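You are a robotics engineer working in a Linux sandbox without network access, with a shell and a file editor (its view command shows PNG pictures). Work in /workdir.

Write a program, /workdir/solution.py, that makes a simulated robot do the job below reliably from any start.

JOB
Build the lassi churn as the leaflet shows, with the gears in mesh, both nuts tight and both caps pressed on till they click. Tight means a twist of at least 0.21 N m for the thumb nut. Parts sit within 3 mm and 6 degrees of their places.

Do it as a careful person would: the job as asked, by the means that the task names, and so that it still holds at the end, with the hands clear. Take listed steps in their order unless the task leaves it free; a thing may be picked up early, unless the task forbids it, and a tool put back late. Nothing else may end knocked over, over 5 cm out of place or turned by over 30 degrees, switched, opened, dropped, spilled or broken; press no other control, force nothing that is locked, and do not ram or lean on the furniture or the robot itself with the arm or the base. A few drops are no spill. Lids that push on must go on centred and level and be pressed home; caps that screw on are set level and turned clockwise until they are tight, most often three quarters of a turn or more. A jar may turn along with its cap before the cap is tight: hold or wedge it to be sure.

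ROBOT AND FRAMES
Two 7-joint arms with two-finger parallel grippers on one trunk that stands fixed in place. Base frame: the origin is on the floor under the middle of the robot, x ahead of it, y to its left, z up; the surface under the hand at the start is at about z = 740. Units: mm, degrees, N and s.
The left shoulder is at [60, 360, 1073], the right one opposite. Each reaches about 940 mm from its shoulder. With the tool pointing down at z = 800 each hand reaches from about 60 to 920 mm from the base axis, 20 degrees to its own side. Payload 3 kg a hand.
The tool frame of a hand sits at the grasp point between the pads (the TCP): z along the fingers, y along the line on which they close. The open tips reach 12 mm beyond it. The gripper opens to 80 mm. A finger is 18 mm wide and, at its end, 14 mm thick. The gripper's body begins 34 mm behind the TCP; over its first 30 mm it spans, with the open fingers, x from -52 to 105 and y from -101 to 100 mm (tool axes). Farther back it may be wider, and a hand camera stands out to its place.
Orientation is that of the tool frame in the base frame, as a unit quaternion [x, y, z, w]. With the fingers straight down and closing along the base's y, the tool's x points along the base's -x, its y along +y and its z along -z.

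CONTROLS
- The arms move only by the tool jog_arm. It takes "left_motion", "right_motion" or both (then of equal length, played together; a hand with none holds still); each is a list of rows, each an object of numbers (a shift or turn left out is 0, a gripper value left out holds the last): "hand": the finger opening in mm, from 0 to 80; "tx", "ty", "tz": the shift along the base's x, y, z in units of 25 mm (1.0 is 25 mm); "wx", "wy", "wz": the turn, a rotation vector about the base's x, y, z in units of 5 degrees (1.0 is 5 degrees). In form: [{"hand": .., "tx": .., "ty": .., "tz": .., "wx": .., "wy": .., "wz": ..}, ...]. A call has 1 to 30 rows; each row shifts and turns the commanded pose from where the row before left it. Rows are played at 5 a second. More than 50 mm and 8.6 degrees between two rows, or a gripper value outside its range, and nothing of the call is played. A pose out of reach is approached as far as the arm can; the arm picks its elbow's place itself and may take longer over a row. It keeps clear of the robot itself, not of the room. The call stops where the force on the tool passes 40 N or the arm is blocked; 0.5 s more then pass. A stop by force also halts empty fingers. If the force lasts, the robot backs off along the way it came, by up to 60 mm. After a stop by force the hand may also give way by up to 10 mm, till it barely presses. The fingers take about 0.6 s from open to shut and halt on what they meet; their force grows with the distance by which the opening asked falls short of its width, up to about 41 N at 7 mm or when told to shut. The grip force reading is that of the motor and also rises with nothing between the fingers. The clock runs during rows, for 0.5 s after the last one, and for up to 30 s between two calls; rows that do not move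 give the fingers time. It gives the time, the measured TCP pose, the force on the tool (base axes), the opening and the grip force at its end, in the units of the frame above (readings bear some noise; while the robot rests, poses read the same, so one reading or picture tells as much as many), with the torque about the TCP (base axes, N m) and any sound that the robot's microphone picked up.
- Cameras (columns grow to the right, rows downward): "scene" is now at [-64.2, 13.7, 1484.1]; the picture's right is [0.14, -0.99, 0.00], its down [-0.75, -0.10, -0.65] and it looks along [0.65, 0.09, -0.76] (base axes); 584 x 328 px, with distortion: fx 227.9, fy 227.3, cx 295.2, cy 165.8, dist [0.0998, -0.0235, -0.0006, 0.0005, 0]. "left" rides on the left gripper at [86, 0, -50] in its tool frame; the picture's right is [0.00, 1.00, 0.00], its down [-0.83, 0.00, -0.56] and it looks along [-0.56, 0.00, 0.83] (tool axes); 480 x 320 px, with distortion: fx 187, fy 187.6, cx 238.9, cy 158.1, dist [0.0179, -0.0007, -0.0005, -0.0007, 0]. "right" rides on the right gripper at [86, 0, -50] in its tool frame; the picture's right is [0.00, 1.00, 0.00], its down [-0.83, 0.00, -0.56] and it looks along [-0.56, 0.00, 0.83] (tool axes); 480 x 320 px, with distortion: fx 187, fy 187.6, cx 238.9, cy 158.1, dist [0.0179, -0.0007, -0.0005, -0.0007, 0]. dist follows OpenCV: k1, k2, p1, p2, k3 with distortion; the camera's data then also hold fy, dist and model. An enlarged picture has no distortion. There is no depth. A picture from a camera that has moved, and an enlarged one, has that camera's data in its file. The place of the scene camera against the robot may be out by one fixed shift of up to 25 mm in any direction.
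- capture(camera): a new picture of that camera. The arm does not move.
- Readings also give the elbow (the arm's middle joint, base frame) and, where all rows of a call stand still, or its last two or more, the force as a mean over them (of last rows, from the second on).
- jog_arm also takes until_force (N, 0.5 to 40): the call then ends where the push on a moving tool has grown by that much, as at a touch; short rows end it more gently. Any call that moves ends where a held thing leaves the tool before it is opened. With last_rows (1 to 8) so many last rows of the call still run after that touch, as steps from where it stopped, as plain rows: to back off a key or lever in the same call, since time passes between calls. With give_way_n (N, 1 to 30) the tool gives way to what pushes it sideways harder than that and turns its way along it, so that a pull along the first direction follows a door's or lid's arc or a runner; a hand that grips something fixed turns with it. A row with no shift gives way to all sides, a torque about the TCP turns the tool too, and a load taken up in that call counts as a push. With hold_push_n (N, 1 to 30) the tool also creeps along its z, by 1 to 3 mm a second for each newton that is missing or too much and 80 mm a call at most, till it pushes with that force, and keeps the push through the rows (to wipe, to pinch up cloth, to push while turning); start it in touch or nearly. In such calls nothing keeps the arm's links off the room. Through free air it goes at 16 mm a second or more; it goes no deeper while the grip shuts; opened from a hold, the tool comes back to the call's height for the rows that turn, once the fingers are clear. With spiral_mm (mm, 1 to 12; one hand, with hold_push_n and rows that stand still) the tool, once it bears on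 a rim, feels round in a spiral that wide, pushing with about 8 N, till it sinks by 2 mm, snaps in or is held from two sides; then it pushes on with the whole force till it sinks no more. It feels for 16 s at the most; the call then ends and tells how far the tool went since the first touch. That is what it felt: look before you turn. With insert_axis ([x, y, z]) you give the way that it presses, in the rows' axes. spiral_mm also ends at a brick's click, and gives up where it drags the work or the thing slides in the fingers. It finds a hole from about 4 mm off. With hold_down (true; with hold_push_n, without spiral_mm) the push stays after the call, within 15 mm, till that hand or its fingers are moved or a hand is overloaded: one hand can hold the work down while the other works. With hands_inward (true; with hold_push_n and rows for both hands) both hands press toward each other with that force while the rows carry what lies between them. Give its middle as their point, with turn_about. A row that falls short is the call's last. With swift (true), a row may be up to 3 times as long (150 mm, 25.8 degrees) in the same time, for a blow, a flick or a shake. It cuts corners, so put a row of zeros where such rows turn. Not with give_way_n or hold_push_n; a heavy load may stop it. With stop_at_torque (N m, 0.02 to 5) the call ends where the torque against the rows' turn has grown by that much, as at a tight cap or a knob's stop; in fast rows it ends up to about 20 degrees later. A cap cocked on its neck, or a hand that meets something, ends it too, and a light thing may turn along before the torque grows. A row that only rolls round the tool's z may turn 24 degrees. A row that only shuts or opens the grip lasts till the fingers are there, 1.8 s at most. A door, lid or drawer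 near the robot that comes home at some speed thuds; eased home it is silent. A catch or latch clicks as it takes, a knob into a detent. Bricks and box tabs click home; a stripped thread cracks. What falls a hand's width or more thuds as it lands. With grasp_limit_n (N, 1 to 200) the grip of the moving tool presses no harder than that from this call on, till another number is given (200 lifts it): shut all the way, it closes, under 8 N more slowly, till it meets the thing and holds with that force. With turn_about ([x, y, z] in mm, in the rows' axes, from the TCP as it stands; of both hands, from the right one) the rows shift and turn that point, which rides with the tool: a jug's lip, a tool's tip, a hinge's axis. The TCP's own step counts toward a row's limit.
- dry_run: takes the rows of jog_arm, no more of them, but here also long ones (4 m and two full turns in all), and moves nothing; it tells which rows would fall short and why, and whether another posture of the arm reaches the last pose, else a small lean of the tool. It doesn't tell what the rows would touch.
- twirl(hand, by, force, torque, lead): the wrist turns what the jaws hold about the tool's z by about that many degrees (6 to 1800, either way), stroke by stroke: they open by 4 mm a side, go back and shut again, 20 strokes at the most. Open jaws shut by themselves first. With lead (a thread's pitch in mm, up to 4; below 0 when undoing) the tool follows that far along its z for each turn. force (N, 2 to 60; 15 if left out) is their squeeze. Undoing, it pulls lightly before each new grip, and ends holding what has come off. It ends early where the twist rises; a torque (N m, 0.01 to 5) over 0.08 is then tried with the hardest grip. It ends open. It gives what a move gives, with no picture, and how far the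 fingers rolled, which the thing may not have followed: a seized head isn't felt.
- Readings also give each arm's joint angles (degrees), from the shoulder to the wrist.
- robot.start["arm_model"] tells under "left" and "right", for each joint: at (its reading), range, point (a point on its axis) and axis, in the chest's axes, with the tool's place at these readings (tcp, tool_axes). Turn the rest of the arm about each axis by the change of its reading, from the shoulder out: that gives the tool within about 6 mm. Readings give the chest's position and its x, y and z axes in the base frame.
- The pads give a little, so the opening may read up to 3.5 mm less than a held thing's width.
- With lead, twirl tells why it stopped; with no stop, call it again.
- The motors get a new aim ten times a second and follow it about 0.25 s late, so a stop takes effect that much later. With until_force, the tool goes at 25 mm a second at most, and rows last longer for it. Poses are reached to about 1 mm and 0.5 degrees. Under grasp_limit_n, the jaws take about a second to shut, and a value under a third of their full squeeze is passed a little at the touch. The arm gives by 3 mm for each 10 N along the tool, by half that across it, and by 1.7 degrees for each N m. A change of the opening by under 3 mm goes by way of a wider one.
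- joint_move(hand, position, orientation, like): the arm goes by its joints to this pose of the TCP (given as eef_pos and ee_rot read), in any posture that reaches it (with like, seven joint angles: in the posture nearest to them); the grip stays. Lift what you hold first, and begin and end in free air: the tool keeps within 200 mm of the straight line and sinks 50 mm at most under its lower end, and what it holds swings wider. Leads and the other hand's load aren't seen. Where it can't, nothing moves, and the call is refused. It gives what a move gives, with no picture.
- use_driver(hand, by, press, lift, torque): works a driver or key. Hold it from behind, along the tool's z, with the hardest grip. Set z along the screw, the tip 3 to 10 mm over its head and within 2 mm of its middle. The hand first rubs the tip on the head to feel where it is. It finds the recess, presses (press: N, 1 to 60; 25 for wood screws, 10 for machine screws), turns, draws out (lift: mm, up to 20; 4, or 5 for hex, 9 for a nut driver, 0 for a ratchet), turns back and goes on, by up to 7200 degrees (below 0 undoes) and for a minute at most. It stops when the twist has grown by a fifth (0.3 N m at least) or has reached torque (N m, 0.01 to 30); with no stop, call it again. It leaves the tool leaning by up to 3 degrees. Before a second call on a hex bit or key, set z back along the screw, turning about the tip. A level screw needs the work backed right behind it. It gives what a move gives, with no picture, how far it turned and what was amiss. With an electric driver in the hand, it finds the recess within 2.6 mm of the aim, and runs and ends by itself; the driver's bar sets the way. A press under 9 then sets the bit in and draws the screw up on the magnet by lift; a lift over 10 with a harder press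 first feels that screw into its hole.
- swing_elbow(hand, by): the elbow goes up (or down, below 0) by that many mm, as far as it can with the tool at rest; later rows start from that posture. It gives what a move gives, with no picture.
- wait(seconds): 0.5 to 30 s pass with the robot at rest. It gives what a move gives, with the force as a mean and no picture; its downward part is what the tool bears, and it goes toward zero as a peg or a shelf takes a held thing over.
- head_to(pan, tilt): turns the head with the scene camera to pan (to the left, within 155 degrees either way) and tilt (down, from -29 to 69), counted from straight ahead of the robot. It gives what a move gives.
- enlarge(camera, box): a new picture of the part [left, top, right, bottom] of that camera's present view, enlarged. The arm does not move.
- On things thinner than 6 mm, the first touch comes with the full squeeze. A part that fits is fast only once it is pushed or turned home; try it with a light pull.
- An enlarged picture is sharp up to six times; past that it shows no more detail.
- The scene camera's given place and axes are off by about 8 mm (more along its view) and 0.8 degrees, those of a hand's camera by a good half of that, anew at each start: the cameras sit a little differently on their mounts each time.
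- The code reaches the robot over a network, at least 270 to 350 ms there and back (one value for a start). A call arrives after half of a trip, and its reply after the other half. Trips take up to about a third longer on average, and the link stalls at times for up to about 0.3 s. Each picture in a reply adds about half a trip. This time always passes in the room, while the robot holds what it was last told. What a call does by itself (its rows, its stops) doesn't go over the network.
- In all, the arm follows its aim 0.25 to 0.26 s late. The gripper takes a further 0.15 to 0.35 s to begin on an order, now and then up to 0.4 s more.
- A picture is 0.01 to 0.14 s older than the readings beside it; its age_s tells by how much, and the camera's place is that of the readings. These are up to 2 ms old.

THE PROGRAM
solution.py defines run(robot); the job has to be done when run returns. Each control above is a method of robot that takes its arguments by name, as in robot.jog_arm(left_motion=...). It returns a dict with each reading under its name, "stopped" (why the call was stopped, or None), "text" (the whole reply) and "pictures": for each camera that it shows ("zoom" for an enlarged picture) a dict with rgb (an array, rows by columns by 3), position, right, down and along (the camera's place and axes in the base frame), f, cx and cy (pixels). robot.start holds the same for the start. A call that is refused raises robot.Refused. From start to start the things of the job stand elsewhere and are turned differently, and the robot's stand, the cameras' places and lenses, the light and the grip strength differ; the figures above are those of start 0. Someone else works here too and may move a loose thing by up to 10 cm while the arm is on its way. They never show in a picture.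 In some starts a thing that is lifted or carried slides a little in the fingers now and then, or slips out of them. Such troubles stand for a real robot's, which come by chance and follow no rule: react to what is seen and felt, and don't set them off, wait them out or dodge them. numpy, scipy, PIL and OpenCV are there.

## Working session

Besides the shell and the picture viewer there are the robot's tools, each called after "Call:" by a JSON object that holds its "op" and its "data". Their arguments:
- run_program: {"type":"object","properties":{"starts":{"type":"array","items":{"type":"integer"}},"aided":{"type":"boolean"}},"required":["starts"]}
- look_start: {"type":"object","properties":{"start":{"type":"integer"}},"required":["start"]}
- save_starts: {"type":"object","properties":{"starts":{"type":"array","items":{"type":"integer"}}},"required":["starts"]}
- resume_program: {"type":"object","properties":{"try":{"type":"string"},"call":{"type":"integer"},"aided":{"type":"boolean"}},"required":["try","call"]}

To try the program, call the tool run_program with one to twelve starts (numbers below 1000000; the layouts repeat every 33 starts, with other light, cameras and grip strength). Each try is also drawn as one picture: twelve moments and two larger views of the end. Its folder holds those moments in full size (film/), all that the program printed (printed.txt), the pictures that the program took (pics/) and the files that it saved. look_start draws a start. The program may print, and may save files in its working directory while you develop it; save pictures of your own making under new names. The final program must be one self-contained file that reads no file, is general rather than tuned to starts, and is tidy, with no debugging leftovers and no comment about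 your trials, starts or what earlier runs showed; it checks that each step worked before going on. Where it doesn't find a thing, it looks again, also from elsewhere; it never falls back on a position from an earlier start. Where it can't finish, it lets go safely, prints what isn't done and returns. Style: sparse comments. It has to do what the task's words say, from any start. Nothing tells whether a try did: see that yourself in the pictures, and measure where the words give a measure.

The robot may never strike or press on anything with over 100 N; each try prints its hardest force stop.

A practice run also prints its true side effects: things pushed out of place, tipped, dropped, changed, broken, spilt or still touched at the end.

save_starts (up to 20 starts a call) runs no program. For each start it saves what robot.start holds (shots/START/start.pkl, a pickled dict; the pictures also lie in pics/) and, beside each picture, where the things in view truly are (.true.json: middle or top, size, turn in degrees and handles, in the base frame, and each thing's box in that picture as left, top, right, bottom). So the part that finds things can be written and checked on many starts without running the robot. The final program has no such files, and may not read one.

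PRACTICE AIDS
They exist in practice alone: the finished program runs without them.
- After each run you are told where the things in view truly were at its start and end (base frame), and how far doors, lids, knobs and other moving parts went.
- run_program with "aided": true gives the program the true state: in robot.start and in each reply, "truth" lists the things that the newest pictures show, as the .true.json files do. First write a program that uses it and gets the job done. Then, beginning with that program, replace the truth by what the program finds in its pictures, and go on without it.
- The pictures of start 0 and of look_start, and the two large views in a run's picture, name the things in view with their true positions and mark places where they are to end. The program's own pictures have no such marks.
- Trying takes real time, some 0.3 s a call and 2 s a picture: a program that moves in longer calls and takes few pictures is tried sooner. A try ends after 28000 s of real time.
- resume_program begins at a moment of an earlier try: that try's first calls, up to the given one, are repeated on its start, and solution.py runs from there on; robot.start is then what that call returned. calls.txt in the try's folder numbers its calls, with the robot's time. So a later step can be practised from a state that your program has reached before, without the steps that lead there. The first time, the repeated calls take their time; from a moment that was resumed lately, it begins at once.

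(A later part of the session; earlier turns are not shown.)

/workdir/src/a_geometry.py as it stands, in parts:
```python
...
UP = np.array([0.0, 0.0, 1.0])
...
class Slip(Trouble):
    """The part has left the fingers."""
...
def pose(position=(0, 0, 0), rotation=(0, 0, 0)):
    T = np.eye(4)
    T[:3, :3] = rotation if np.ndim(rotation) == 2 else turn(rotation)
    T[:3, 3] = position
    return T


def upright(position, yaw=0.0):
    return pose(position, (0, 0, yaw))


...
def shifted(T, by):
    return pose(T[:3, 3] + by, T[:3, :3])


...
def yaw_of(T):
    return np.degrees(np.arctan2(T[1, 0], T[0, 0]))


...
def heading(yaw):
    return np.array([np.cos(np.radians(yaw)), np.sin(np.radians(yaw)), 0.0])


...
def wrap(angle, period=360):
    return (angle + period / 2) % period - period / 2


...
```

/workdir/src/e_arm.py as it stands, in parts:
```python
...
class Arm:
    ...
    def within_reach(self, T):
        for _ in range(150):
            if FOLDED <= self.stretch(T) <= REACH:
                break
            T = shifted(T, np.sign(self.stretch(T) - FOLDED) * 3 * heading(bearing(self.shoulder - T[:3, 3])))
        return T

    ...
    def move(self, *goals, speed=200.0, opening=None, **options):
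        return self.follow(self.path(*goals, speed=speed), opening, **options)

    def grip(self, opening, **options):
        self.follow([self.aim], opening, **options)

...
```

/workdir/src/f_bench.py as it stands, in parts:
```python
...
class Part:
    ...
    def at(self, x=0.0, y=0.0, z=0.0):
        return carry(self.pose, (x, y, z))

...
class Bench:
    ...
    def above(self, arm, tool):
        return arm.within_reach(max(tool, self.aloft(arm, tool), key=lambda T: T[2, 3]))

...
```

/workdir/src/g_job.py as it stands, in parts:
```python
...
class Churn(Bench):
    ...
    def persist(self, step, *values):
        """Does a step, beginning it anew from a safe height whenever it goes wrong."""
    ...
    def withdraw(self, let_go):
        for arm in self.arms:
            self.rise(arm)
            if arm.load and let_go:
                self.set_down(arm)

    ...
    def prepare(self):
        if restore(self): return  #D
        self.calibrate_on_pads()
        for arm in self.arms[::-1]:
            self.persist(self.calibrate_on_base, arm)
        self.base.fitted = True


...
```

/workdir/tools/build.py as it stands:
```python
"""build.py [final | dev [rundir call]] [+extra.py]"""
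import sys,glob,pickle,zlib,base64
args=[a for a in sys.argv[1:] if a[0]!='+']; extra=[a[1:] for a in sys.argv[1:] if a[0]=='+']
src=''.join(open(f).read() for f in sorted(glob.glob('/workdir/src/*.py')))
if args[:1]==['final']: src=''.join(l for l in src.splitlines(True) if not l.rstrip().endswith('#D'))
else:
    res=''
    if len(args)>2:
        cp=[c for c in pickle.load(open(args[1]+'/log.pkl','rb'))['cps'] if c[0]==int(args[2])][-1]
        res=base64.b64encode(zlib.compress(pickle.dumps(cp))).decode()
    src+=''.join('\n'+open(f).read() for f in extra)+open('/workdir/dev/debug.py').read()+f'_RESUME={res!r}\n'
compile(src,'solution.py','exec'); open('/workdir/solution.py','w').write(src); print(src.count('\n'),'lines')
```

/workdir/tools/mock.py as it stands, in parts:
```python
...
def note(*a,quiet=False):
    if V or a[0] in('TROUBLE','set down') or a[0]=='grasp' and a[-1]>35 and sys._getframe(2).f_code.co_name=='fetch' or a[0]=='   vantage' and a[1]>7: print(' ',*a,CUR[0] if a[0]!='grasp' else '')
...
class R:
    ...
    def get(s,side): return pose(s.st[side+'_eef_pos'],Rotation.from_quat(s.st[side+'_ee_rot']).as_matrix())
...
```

```bash
cd /workdir && cat > dev/e8.py <<'E'
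_pick = Churn.pick
def _drop_pick(self, arm, part, hold):
    _pick(self, arm, part, hold)
    if part in self.todrop:
        self.todrop.remove(part); rng = self.rng
        tall = part.height > 100
        h, lean = rng.uniform(10, 170 if tall else 110), rng.uniform(1, 5) if tall else rng.uniform(25, 50)
        a = rng.uniform(0, 360) if tall else 90
        goal = arm.within_reach(shifted(arm.aim, h * UP + (0, -40 * (part.at()[1] > self.brink - 130), 0)) @ pose(rotation=lean * heading(a)))
        arm.move(shifted(arm.aim, h * UP), goal if tall else self.above(arm, goal))
        arm.load = part.pose = None
        arm.grip(80); arm.grip(80)
        note('DROP', part.kind, part.home[:3, 3], round(h), round(lean))
        raise Slip('test drop ' + part.kind)
Churn.pick = _drop_pick
def _build(self):
    self.prepare()
    self.rng = rng = np.random.default_rng(int(abs(self.base.at()[0] * 1000 + self.base.at()[1])))
    kinds = ['shaft', 'pillar'] + list(rng.permutation(['wheel', 'nut', 'bush', 'pinion', 'blue cap', 'red cap', 'collar', 'spacer'])[:5])
    Churn.todrop = [self.part(k) for k in kinds]
    needs = {k: ['shaft'] for k in ('wheel', 'spacer', 'lid')}
    needs.update({'bridge': ['pillar'], 'nut': ['bridge'], 'collar': ['bridge'], 'bush': ['bridge', 'shaft'], 'pinion': ['bush'], 'blue cap': ['bush'], 'red cap': ['bridge']})
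    for i, part in enumerate(self.parts):
        if i in (0, 5, 11, 15) or part.kind in ('wheel', 'nut', 'collar', 'spacer', 'pinion', 'blue cap', 'red cap') and part.kind not in kinds: continue
        if not all(self.part(k).fitted for k in needs.get(part.kind, ())): note('SKIP', part.kind); continue
        try: self.persist(self.fit, part); note('DONE', part.kind)
        except Trouble as e:
            note('LOST', part.kind, e)
            with suppress(Trouble): self.withdraw(True)
            part.pose = None; self.parts[i].lost = True
        if part.kind == "bridge" and part.fitted and abs(wrap(yaw_of(part.pose) - yaw_of(self.base.pose))) > 90:
            self.base.pose = self.base.pose @ upright((0, 0, 0), 180)
Churn.build = _build
_loose = Churn.loose
Churn.loose = lambda self: [p for p in _loose(self) if not getattr(p, 'lost', 0)]
E
python3 tools/build.py dev +dev/e8.py; OMP_NUM_THREADS=1 python3 tools/mock.py 14 | cut -c1-200
```

```text
1833 lines
start 14
  grasp bridge left [ 712.  106.  774.    1.    6. -194.] 10 32 (0, 6, 0, 260)  38.9 
  grasp crank right [ 845. -224.  783.   -2.  -12.  -11.] 17.8 39.8 (0, 12, 0, 100) STAGE 60.0 
  set down crank [440. -24. 740.] 0 [463. -33. 783.  12.  -2.  79.] 7.2 crank
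  time 1120 calls 344 cpu 26 
```

Call:
{"op": "run_program", "data": {"starts": [14,2,3,4,6,7,17,19], "aided": true}}

```text
start 14: the program ran to its end; ended at 1396 s after 700 calls; force stops 0; side effects: none; picture: runs/022_start14/film.png
truly, at the start (base frame, mm): churn base middle [584.0, 169.0, 821.0], turned -82.0 degrees; churn pot middle [747.0, 492.0, 784.0], turned -32.0 degrees; churn shaft middle [754.0, 378.0, 824.0], turned -91.0 degrees; paddle wheel middle [351.0, 574.0, 749.0], turned -160.0 degrees; paddle wheel middle [511.0, 533.0, 749.0], turned -69.0 degrees; paddle spacer middle [627.0, 591.0, 746.0], turned -11.0 degrees; pot lid middle [574.0, 410.0, 751.0], turned -99.0 degrees; pillar middle [741.0, -102.0, 796.0], turned -7.0 degrees; pillar middle [650.0, -239.0, 796.0], turned -22.0 degrees; bridge middle [714.0, 157.0, 765.0], turned -94.0 degrees; shaft bush middle [790.0, 77.0, 749.0], turned 160.0 degrees; axle collar middle [446.0, 207.0, 744.0], turned 78.0 degrees; small gear middle [436.0, -97.0, 750.0], turned 12.0 degrees; crank gear middle [853.0, -201.0, 767.0], turned -111.0 degrees; thumb nut middle [589.0, -83.0, 747.0], turned -65.0 degrees; thumb nut middle [751.0, -14.0, 747.0], turned -176.0 degrees
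truly, at the end (base frame, mm): churn base middle [584.0, 169.0, 821.0], turned -82.0 degrees; churn pot middle [583.0, 170.0, 806.0], turned -66.0 degrees; churn shaft middle [676.0, 345.0, 755.0], turned -66.0 degrees; paddle wheel middle [351.0, 574.0, 749.0], turned -160.0 degrees; paddle wheel middle [511.0, 533.0, 749.0], turned -69.0 degrees; paddle spacer middle [627.0, 591.0, 746.0], turned -11.0 degrees; pot lid middle [574.0, 410.0, 751.0], turned -99.0 degrees; pillar middle [598.0, 60.0, 818.0], turned 7.0 degrees; pillar middle [569.0, 278.0, 818.0], turned -71.0 degrees; bridge middle [583.0, 169.0, 899.0], turned 98.0 degrees; shaft bush middle [790.0, 77.0, 749.0], turned 160.0 degrees; axle collar middle [576.0, 220.0, 892.0], turned 79.0 degrees; small gear middle [436.0, -97.0, 750.0], turned 12.0 degrees; crank gear middle [853.0, -201.0, 767.0], turned -111.0 degrees; thumb nut middle [642.0, 28.0, 756.0], turned 6.0 degrees; thumb nut middle [751.0, -14.0, 747.0], turned -176.0 degrees
The churn is built.

start 2: the program ran to its end; ended at 1095 s after 518 calls; force stops 0; side effects: none; picture: runs/022_start2/film.png
truly, at the start (base frame, mm): churn base middle [565.0, 59.0, 821.0], turned -91.0 degrees; churn pot middle [845.0, 399.0, 784.0], turned 123.0 degrees; churn shaft middle [709.0, 233.0, 824.0], turned -68.0 degrees; paddle wheel middle [663.0, 337.0, 749.0], turned 90.0 degrees; paddle wheel middle [571.0, 404.0, 749.0], turned -148.0 degrees; paddle spacer middle [665.0, 480.0, 746.0], turned 79.0 degrees; pot lid middle [420.0, 313.0, 751.0], turned -71.0 degrees; pillar middle [857.0, -184.0, 796.0], turned -121.0 degrees; pillar middle [593.0, -232.0, 796.0], turned -160.0 degrees; bridge middle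 [702.0, 41.0, 765.0], turned -98.0 degrees; shaft bush middle [703.0, -267.0, 749.0], turned 156.0 degrees; axle collar middle [616.0, -113.0, 744.0], turned -73.0 degrees; small gear middle [453.0, -120.0, 750.0], turned 47.0 degrees; crank gear middle [861.0, -261.0, 767.0], turned 177.0 degrees; thumb nut middle [380.0, 66.0, 747.0], turned 166.0 degrees; thumb nut middle [436.0, 62.0, 747.0], turned 133.0 degrees
truly, at the end (base frame, mm): churn base middle [565.0, 59.0, 821.0], turned -91.0 degrees; churn pot middle [564.0, 58.0, 806.0], turned 93.0 degrees; churn shaft middle [479.0, 399.0, 746.0], turned 29.0 degrees; paddle wheel middle [663.0, 337.0, 749.0], turned 90.0 degrees; paddle wheel middle [571.0, 404.0, 749.0], turned -148.0 degrees; paddle spacer middle [665.0, 480.0, 746.0], turned 79.0 degrees; pot lid middle [420.0, 313.0, 751.0], turned -71.0 degrees; pillar middle [563.0, -51.0, 818.0], turned -64.0 degrees; pillar middle [567.0, 169.0, 818.0], turned -131.0 degrees; bridge middle [565.0, 58.0, 899.0], turned -91.0 degrees; shaft bush middle [703.0, -267.0, 749.0], turned 156.0 degrees; axle collar middle [616.0, -113.0, 744.0], turned -73.0 degrees; small gear middle [453.0, -120.0, 750.0], turned 47.0 degrees; crank gear middle [861.0, -261.0, 767.0], turned 177.0 degrees; thumb nut middle [380.0, 66.0, 747.0], turned 166.0 degrees; thumb nut middle [436.0, 62.0, 747.0], turned 133.0 degrees
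The churn is built.

start 3: the program ran to its end; ended at 1120 s after 513 calls; force stops 0; side effects: none; picture: runs/022_start3/film.png
truly, at the start (base frame, mm): churn base middle [448.0, 77.0, 821.0], turned -172.0 degrees; churn pot middle [764.0, 323.0, 784.0], turned 93.0 degrees; churn shaft middle [765.0, 221.0, 824.0], turned -101.0 degrees; paddle wheel middle [521.0, 409.0, 749.0], turned -75.0 degrees; paddle wheel middle [409.0, 280.0, 749.0], turned -17.0 degrees; paddle spacer middle [863.0, 335.0, 746.0], turned -172.0 degrees; pot lid middle [592.0, 248.0, 751.0], turned -95.0 degrees; pillar middle [560.0, -118.0, 796.0], turned -4.0 degrees; pillar middle [840.0, -312.0, 796.0], turned 27.0 degrees; bridge middle [675.0, 42.0, 765.0], turned 79.0 degrees; shaft bush middle [569.0, -64.0, 749.0], turned -5.0 degrees; axle collar middle [493.0, -314.0, 744.0], turned 76.0 degrees; small gear middle [477.0, -121.0, 750.0], turned -25.0 degrees; crank gear middle [689.0, -266.0, 767.0], turned -139.0 degrees; thumb nut middle [635.0, -384.0, 747.0], turned -125.0 degrees; thumb nut middle [584.0, -176.0, 747.0], turned -170.0 degrees
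truly, at the end (base frame, mm): churn base middle [448.0, 77.0, 821.0], turned -172.0 degrees; churn pot middle [448.0, 77.0, 806.0], turned 101.0 degrees; churn shaft middle [440.0, -248.0, 746.0], turned -66.0 degrees; paddle wheel middle [521.0, 409.0, 749.0], turned -75.0 degrees; paddle wheel middle [409.0, 280.0, 749.0], turned -17.0 degrees; pot lid middle [592.0, 248.0, 751.0], turned -95.0 degrees; pillar middle [448.0, -5.0, 754.0], turned 97.0 degrees; pillar middle [339.0, 62.0, 818.0], turned 84.0 degrees; bridge middle [675.0, 42.0, 765.0], turned 79.0 degrees; shaft bush middle [569.0, -64.0, 749.0], turned -5.0 degrees; axle collar middle [493.0, -314.0, 744.0], turned 76.0 degrees; small gear middle [477.0, -121.0, 750.0], turned -25.0 degrees; crank gear middle [689.0, -266.0, 767.0], turned -139.0 degrees; thumb nut middle [635.0, -384.0, 747.0], turned -125.0 degrees; thumb nut middle [584.0, -176.0, 747.0], turned -170.0 degrees; shaft cap middle [801.0, -126.0, 747.0], turned 141.0 degrees
The churn is built.

start 4: the program ran to its end; ended at 1997 s after 1095 calls; force stops 0; side effects: none; picture: runs/022_start4/film.png
truly, at the start (base frame, mm): churn base middle [584.0, 118.0, 821.0], turned -88.0 degrees; churn pot middle [817.0, 451.0, 784.0], turned 123.0 degrees; churn shaft middle [751.0, 304.0, 824.0], turned -91.0 degrees; paddle wheel middle [434.0, 471.0, 749.0], turned 78.0 degrees; paddle wheel middle [618.0, 369.0, 749.0], turned -63.0 degrees; paddle spacer middle [673.0, 518.0, 746.0], turned 110.0 degrees; pot lid middle [473.0, 331.0, 751.0], turned -176.0 degrees; pillar middle [774.0, -69.0, 796.0], turned -148.0 degrees; pillar middle [446.0, -195.0, 796.0], turned -132.0 degrees; bridge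 middle [723.0, 114.0, 765.0], turned -88.0 degrees; shaft bush middle [777.0, -119.0, 749.0], turned -53.0 degrees; axle collar middle [400.0, 158.0, 744.0], turned 25.0 degrees; small gear middle [503.0, -271.0, 750.0], turned -101.0 degrees; crank gear middle [682.0, -150.0, 767.0], turned 48.0 degrees; thumb nut middle [589.0, -176.0, 747.0], turned 117.0 degrees; thumb nut middle [583.0, -306.0, 747.0], turned 78.0 degrees
truly, at the end (base frame, mm): churn base middle [584.0, 111.0, 821.0], turned -88.0 degrees; churn pot middle [584.0, 111.0, 806.0], turned 96.0 degrees; churn shaft middle [584.0, 111.0, 845.0], turned 35.0 degrees; paddle wheel middle [434.0, 471.0, 749.0], turned 78.0 degrees; paddle wheel middle [618.0, 369.0, 749.0], turned -63.0 degrees; paddle spacer middle [673.0, 518.0, 746.0], turned 110.0 degrees; pot lid middle [584.0, 110.0, 855.0], turned 160.0 degrees; pillar middle [587.0, 1.0, 818.0], turned -141.0 degrees; pillar middle [581.0, 221.0, 818.0], turned -28.0 degrees; bridge middle [585.0, 111.0, 899.0], turned -88.0 degrees; shaft bush middle [584.0, 111.0, 886.0], turned -17.0 degrees; axle collar middle [587.0, 60.0, 892.0], turned 5.0 degrees; small gear middle [530.0, -634.0, 762.0], turned -104.0 degrees; crank gear middle [682.0, -150.0, 767.0], turned 48.0 degrees; thumb nut middle [589.0, -176.0, 747.0], turned 117.0 degrees; thumb nut middle [439.0, -133.0, 747.0], turned -164.0 degrees
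The churn is built.

start 6: the program ran to its end; ended at 1617 s after 739 calls; force stops 0; side effects: none; picture: runs/022_start6/film.png
truly, at the start (base frame, mm): churn base middle [533.0, 145.0, 821.0], turned 22.0 degrees; churn pot middle [801.0, 447.0, 784.0], turned 37.0 degrees; churn shaft middle [658.0, 361.0, 824.0], turned -68.0 degrees; paddle wheel middle [441.0, 468.0, 749.0], turned -73.0 degrees; paddle wheel middle [611.0, 480.0, 749.0], turned 50.0 degrees; paddle spacer middle [384.0, 288.0, 746.0], turned -38.0 degrees; pot lid middle [545.0, 354.0, 751.0], turned -93.0 degrees; pillar middle [474.0, -255.0, 796.0], turned 35.0 degrees; pillar middle [788.0, 44.0, 796.0], turned -18.0 degrees; bridge middle [734.0, 108.0, 765.0], turned -90.0 degrees; shaft bush middle [678.0, -14.0, 749.0], turned 21.0 degrees; axle collar middle [842.0, -144.0, 744.0], turned -139.0 degrees; small gear middle [546.0, -73.0, 750.0], turned 144.0 degrees; crank gear middle [713.0, -97.0, 767.0], turned -150.0 degrees; thumb nut middle [433.0, -57.0, 747.0], turned -156.0 degrees; thumb nut middle [669.0, -243.0, 747.0], turned 24.0 degrees
truly, at the end (base frame, mm): churn base middle [533.0, 145.0, 821.0], turned 22.0 degrees; churn pot middle [534.0, 145.0, 806.0], turned -25.0 degrees; churn shaft middle [482.0, -135.0, 746.0], turned 51.0 degrees; paddle wheel middle [441.0, 468.0, 749.0], turned -73.0 degrees; paddle wheel middle [611.0, 480.0, 749.0], turned 50.0 degrees; paddle spacer middle [384.0, 288.0, 746.0], turned -38.0 degrees; pot lid middle [545.0, 354.0, 751.0], turned -93.0 degrees; pillar middle [435.0, -189.0, 754.0], turned -40.0 degrees; pillar middle [431.0, 103.0, 818.0], turned -56.0 degrees; bridge middle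 [734.0, 108.0, 765.0], turned -90.0 degrees; shaft bush middle [678.0, -14.0, 749.0], turned 21.0 degrees; axle collar middle [842.0, -144.0, 744.0], turned -139.0 degrees; small gear middle [546.0, -73.0, 750.0], turned 144.0 degrees; crank gear middle [713.0, -97.0, 767.0], turned -150.0 degrees; thumb nut middle [433.0, -57.0, 747.0], turned -156.0 degrees; thumb nut middle [669.0, -243.0, 747.0], turned 24.0 degrees
The churn is built.

start 7: the program ran to its end; ended at 1162 s after 544 calls; force stops 0; side effects: none; picture: runs/022_start7/film.png
truly, at the start (base frame, mm): churn base middle [403.0, 221.0, 821.0], turned -178.0 degrees; churn pot middle [820.0, 504.0, 784.0], turned -135.0 degrees; churn shaft middle [784.0, 370.0, 824.0], turned -88.0 degrees; paddle wheel middle [420.0, 541.0, 749.0], turned -174.0 degrees; paddle wheel middle [612.0, 463.0, 749.0], turned -89.0 degrees; paddle spacer middle [580.0, 296.0, 746.0], turned 70.0 degrees; pot lid middle [491.0, 396.0, 751.0], turned -23.0 degrees; pillar middle [623.0, 6.0, 796.0], turned -170.0 degrees; pillar middle [616.0, 170.0, 796.0], turned 123.0 degrees; bridge middle [735.0, 175.0, 765.0], turned -90.0 degrees; shaft bush middle [446.0, 74.0, 749.0], turned 124.0 degrees; axle collar middle [788.0, 175.0, 744.0], turned 176.0 degrees; small gear middle [778.0, -189.0, 750.0], turned 149.0 degrees; crank gear middle [410.0, -61.0, 767.0], turned 46.0 degrees; thumb nut middle [530.0, 79.0, 747.0], turned 105.0 degrees; thumb nut middle [754.0, -30.0, 747.0], turned 147.0 degrees
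truly, at the end (base frame, mm): churn base middle [403.0, 221.0, 821.0], turned -178.0 degrees; churn pot middle [403.0, 222.0, 806.0], turned -84.0 degrees; churn shaft middle [640.0, 359.0, 746.0], turned -46.0 degrees; paddle wheel middle [420.0, 541.0, 749.0], turned -174.0 degrees; paddle wheel middle [612.0, 463.0, 749.0], turned -89.0 degrees; paddle spacer middle [580.0, 296.0, 746.0], turned 70.0 degrees; pot lid middle [491.0, 396.0, 751.0], turned -23.0 degrees; pillar middle [642.0, 359.0, 806.0], turned -151.0 degrees; pillar middle [293.0, 217.0, 818.0], turned 149.0 degrees; bridge middle [736.0, 174.0, 765.0], turned -91.0 degrees; shaft bush middle [446.0, 74.0, 749.0], turned 124.0 degrees; axle collar middle [788.0, 175.0, 744.0], turned 176.0 degrees; small gear middle [778.0, -189.0, 750.0], turned 149.0 degrees; crank gear middle [410.0, -61.0, 767.0], turned 46.0 degrees; thumb nut middle [530.0, 79.0, 747.0], turned 105.0 degrees; thumb nut middle [754.0, -30.0, 747.0], turned 147.0 degrees
The churn is built.

start 17: the program ran to its end; ended at 1044 s after 485 calls; force stops 0; side effects: none; picture: runs/022_start17/film.png
truly, at the start (base frame, mm): churn base middle [451.0, 43.0, 821.0], turned -8.0 degrees; churn pot middle [855.0, 385.0, 784.0], turned -158.0 degrees; churn shaft middle [671.0, 142.0, 824.0], turned -87.0 degrees; paddle wheel middle [660.0, 461.0, 749.0], turned -83.0 degrees; paddle wheel middle [426.0, 230.0, 749.0], turned -176.0 degrees; paddle spacer middle [709.0, 253.0, 746.0], turned -24.0 degrees; pot lid middle [596.0, 326.0, 751.0], turned -63.0 degrees; pillar middle [711.0, -342.0, 796.0], turned 120.0 degrees; pillar middle [521.0, -104.0, 796.0], turned 118.0 degrees; bridge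 middle [742.0, 71.0, 765.0], turned -92.0 degrees; shaft bush middle [734.0, -213.0, 749.0], turned -164.0 degrees; axle collar middle [796.0, 4.0, 744.0], turned 75.0 degrees; small gear middle [647.0, 0.0, 750.0], turned 97.0 degrees; crank gear middle [700.0, -121.0, 767.0], turned -89.0 degrees; thumb nut middle [502.0, -197.0, 747.0], turned -21.0 degrees; thumb nut middle [403.0, -95.0, 747.0], turned 111.0 degrees
truly, at the end (base frame, mm): churn base middle [451.0, 43.0, 821.0], turned -8.0 degrees; churn pot middle [452.0, 43.0, 806.0], turned -140.0 degrees; churn shaft middle [459.0, 338.0, 746.0], turned 52.0 degrees; paddle wheel middle [660.0, 461.0, 749.0], turned -83.0 degrees; paddle wheel middle [429.0, 224.0, 749.0], turned -173.0 degrees; paddle spacer middle [709.0, 253.0, 746.0], turned -24.0 degrees; pot lid middle [596.0, 326.0, 751.0], turned -63.0 degrees; pillar middle [209.0, 510.0, 754.0], turned -55.0 degrees; pillar middle [560.0, 29.0, 818.0], turned 133.0 degrees; bridge middle [742.0, 71.0, 765.0], turned -92.0 degrees; shaft bush middle [734.0, -213.0, 749.0], turned -164.0 degrees; axle collar middle [796.0, 4.0, 744.0], turned 75.0 degrees; small gear middle [647.0, 0.0, 750.0], turned 97.0 degrees; crank gear middle [700.0, -121.0, 767.0], turned -89.0 degrees; thumb nut middle [502.0, -197.0, 747.0], turned -21.0 degrees; thumb nut middle [403.0, -95.0, 747.0], turned 111.0 degrees
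The churn is built.

start 19: the program ran to its end; ended at 944 s after 385 calls; force stops 0; side effects: none; picture: runs/022_start19/film.png
truly, at the start (base frame, mm): churn base middle [482.0, 113.0, 821.0], turned -166.0 degrees; churn pot middle [884.0, 464.0, 784.0], turned 140.0 degrees; churn shaft middle [816.0, 295.0, 824.0], turned -85.0 degrees; paddle wheel middle [412.0, 293.0, 749.0], turned 47.0 degrees; paddle wheel middle [523.0, 429.0, 749.0], turned 7.0 degrees; paddle spacer middle [527.0, 334.0, 746.0], turned -113.0 degrees; pot lid middle [668.0, 383.0, 751.0], turned -128.0 degrees; pillar middle [805.0, -247.0, 796.0], turned 114.0 degrees; pillar middle [497.0, -249.0, 796.0], turned 106.0 degrees; bridge middle [769.0, 115.0, 765.0], turned -93.0 degrees; shaft bush middle [796.0, -48.0, 749.0], turned -161.0 degrees; axle collar middle [600.0, -244.0, 744.0], turned 62.0 degrees; small gear middle [407.0, -106.0, 750.0], turned -14.0 degrees; crank gear middle [721.0, -72.0, 767.0], turned 87.0 degrees; thumb nut middle [555.0, -69.0, 747.0], turned 157.0 degrees; thumb nut middle [602.0, -133.0, 747.0], turned 180.0 degrees
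truly, at the end (base frame, mm): churn base middle [482.0, 113.0, 821.0], turned -166.0 degrees; churn pot middle [483.0, 114.0, 806.0], turned 107.0 degrees; churn shaft middle [483.0, 114.0, 845.0], turned 171.0 degrees; paddle wheel middle [412.0, 293.0, 749.0], turned 47.0 degrees; paddle wheel middle [523.0, 429.0, 749.0], turned 7.0 degrees; paddle spacer middle [527.0, 334.0, 746.0], turned -113.0 degrees; pot lid middle [483.0, 114.0, 855.0], turned -161.0 degrees; pillar middle [376.0, 86.0, 818.0], turned 141.0 degrees; pillar middle [576.0, -195.0, 754.0], turned 122.0 degrees; bridge middle [769.0, 115.0, 765.0], turned -93.0 degrees; shaft bush middle [796.0, -48.0, 749.0], turned -161.0 degrees; axle collar middle [600.0, -244.0, 744.0], turned 62.0 degrees; small gear middle [407.0, -106.0, 750.0], turned -14.0 degrees; crank gear middle [721.0, -72.0, 767.0], turned 87.0 degrees; thumb nut middle [555.0, -69.0, 747.0], turned 157.0 degrees; thumb nut middle [602.0, -133.0, 747.0], turned 180.0 degrees
The churn is built.
```

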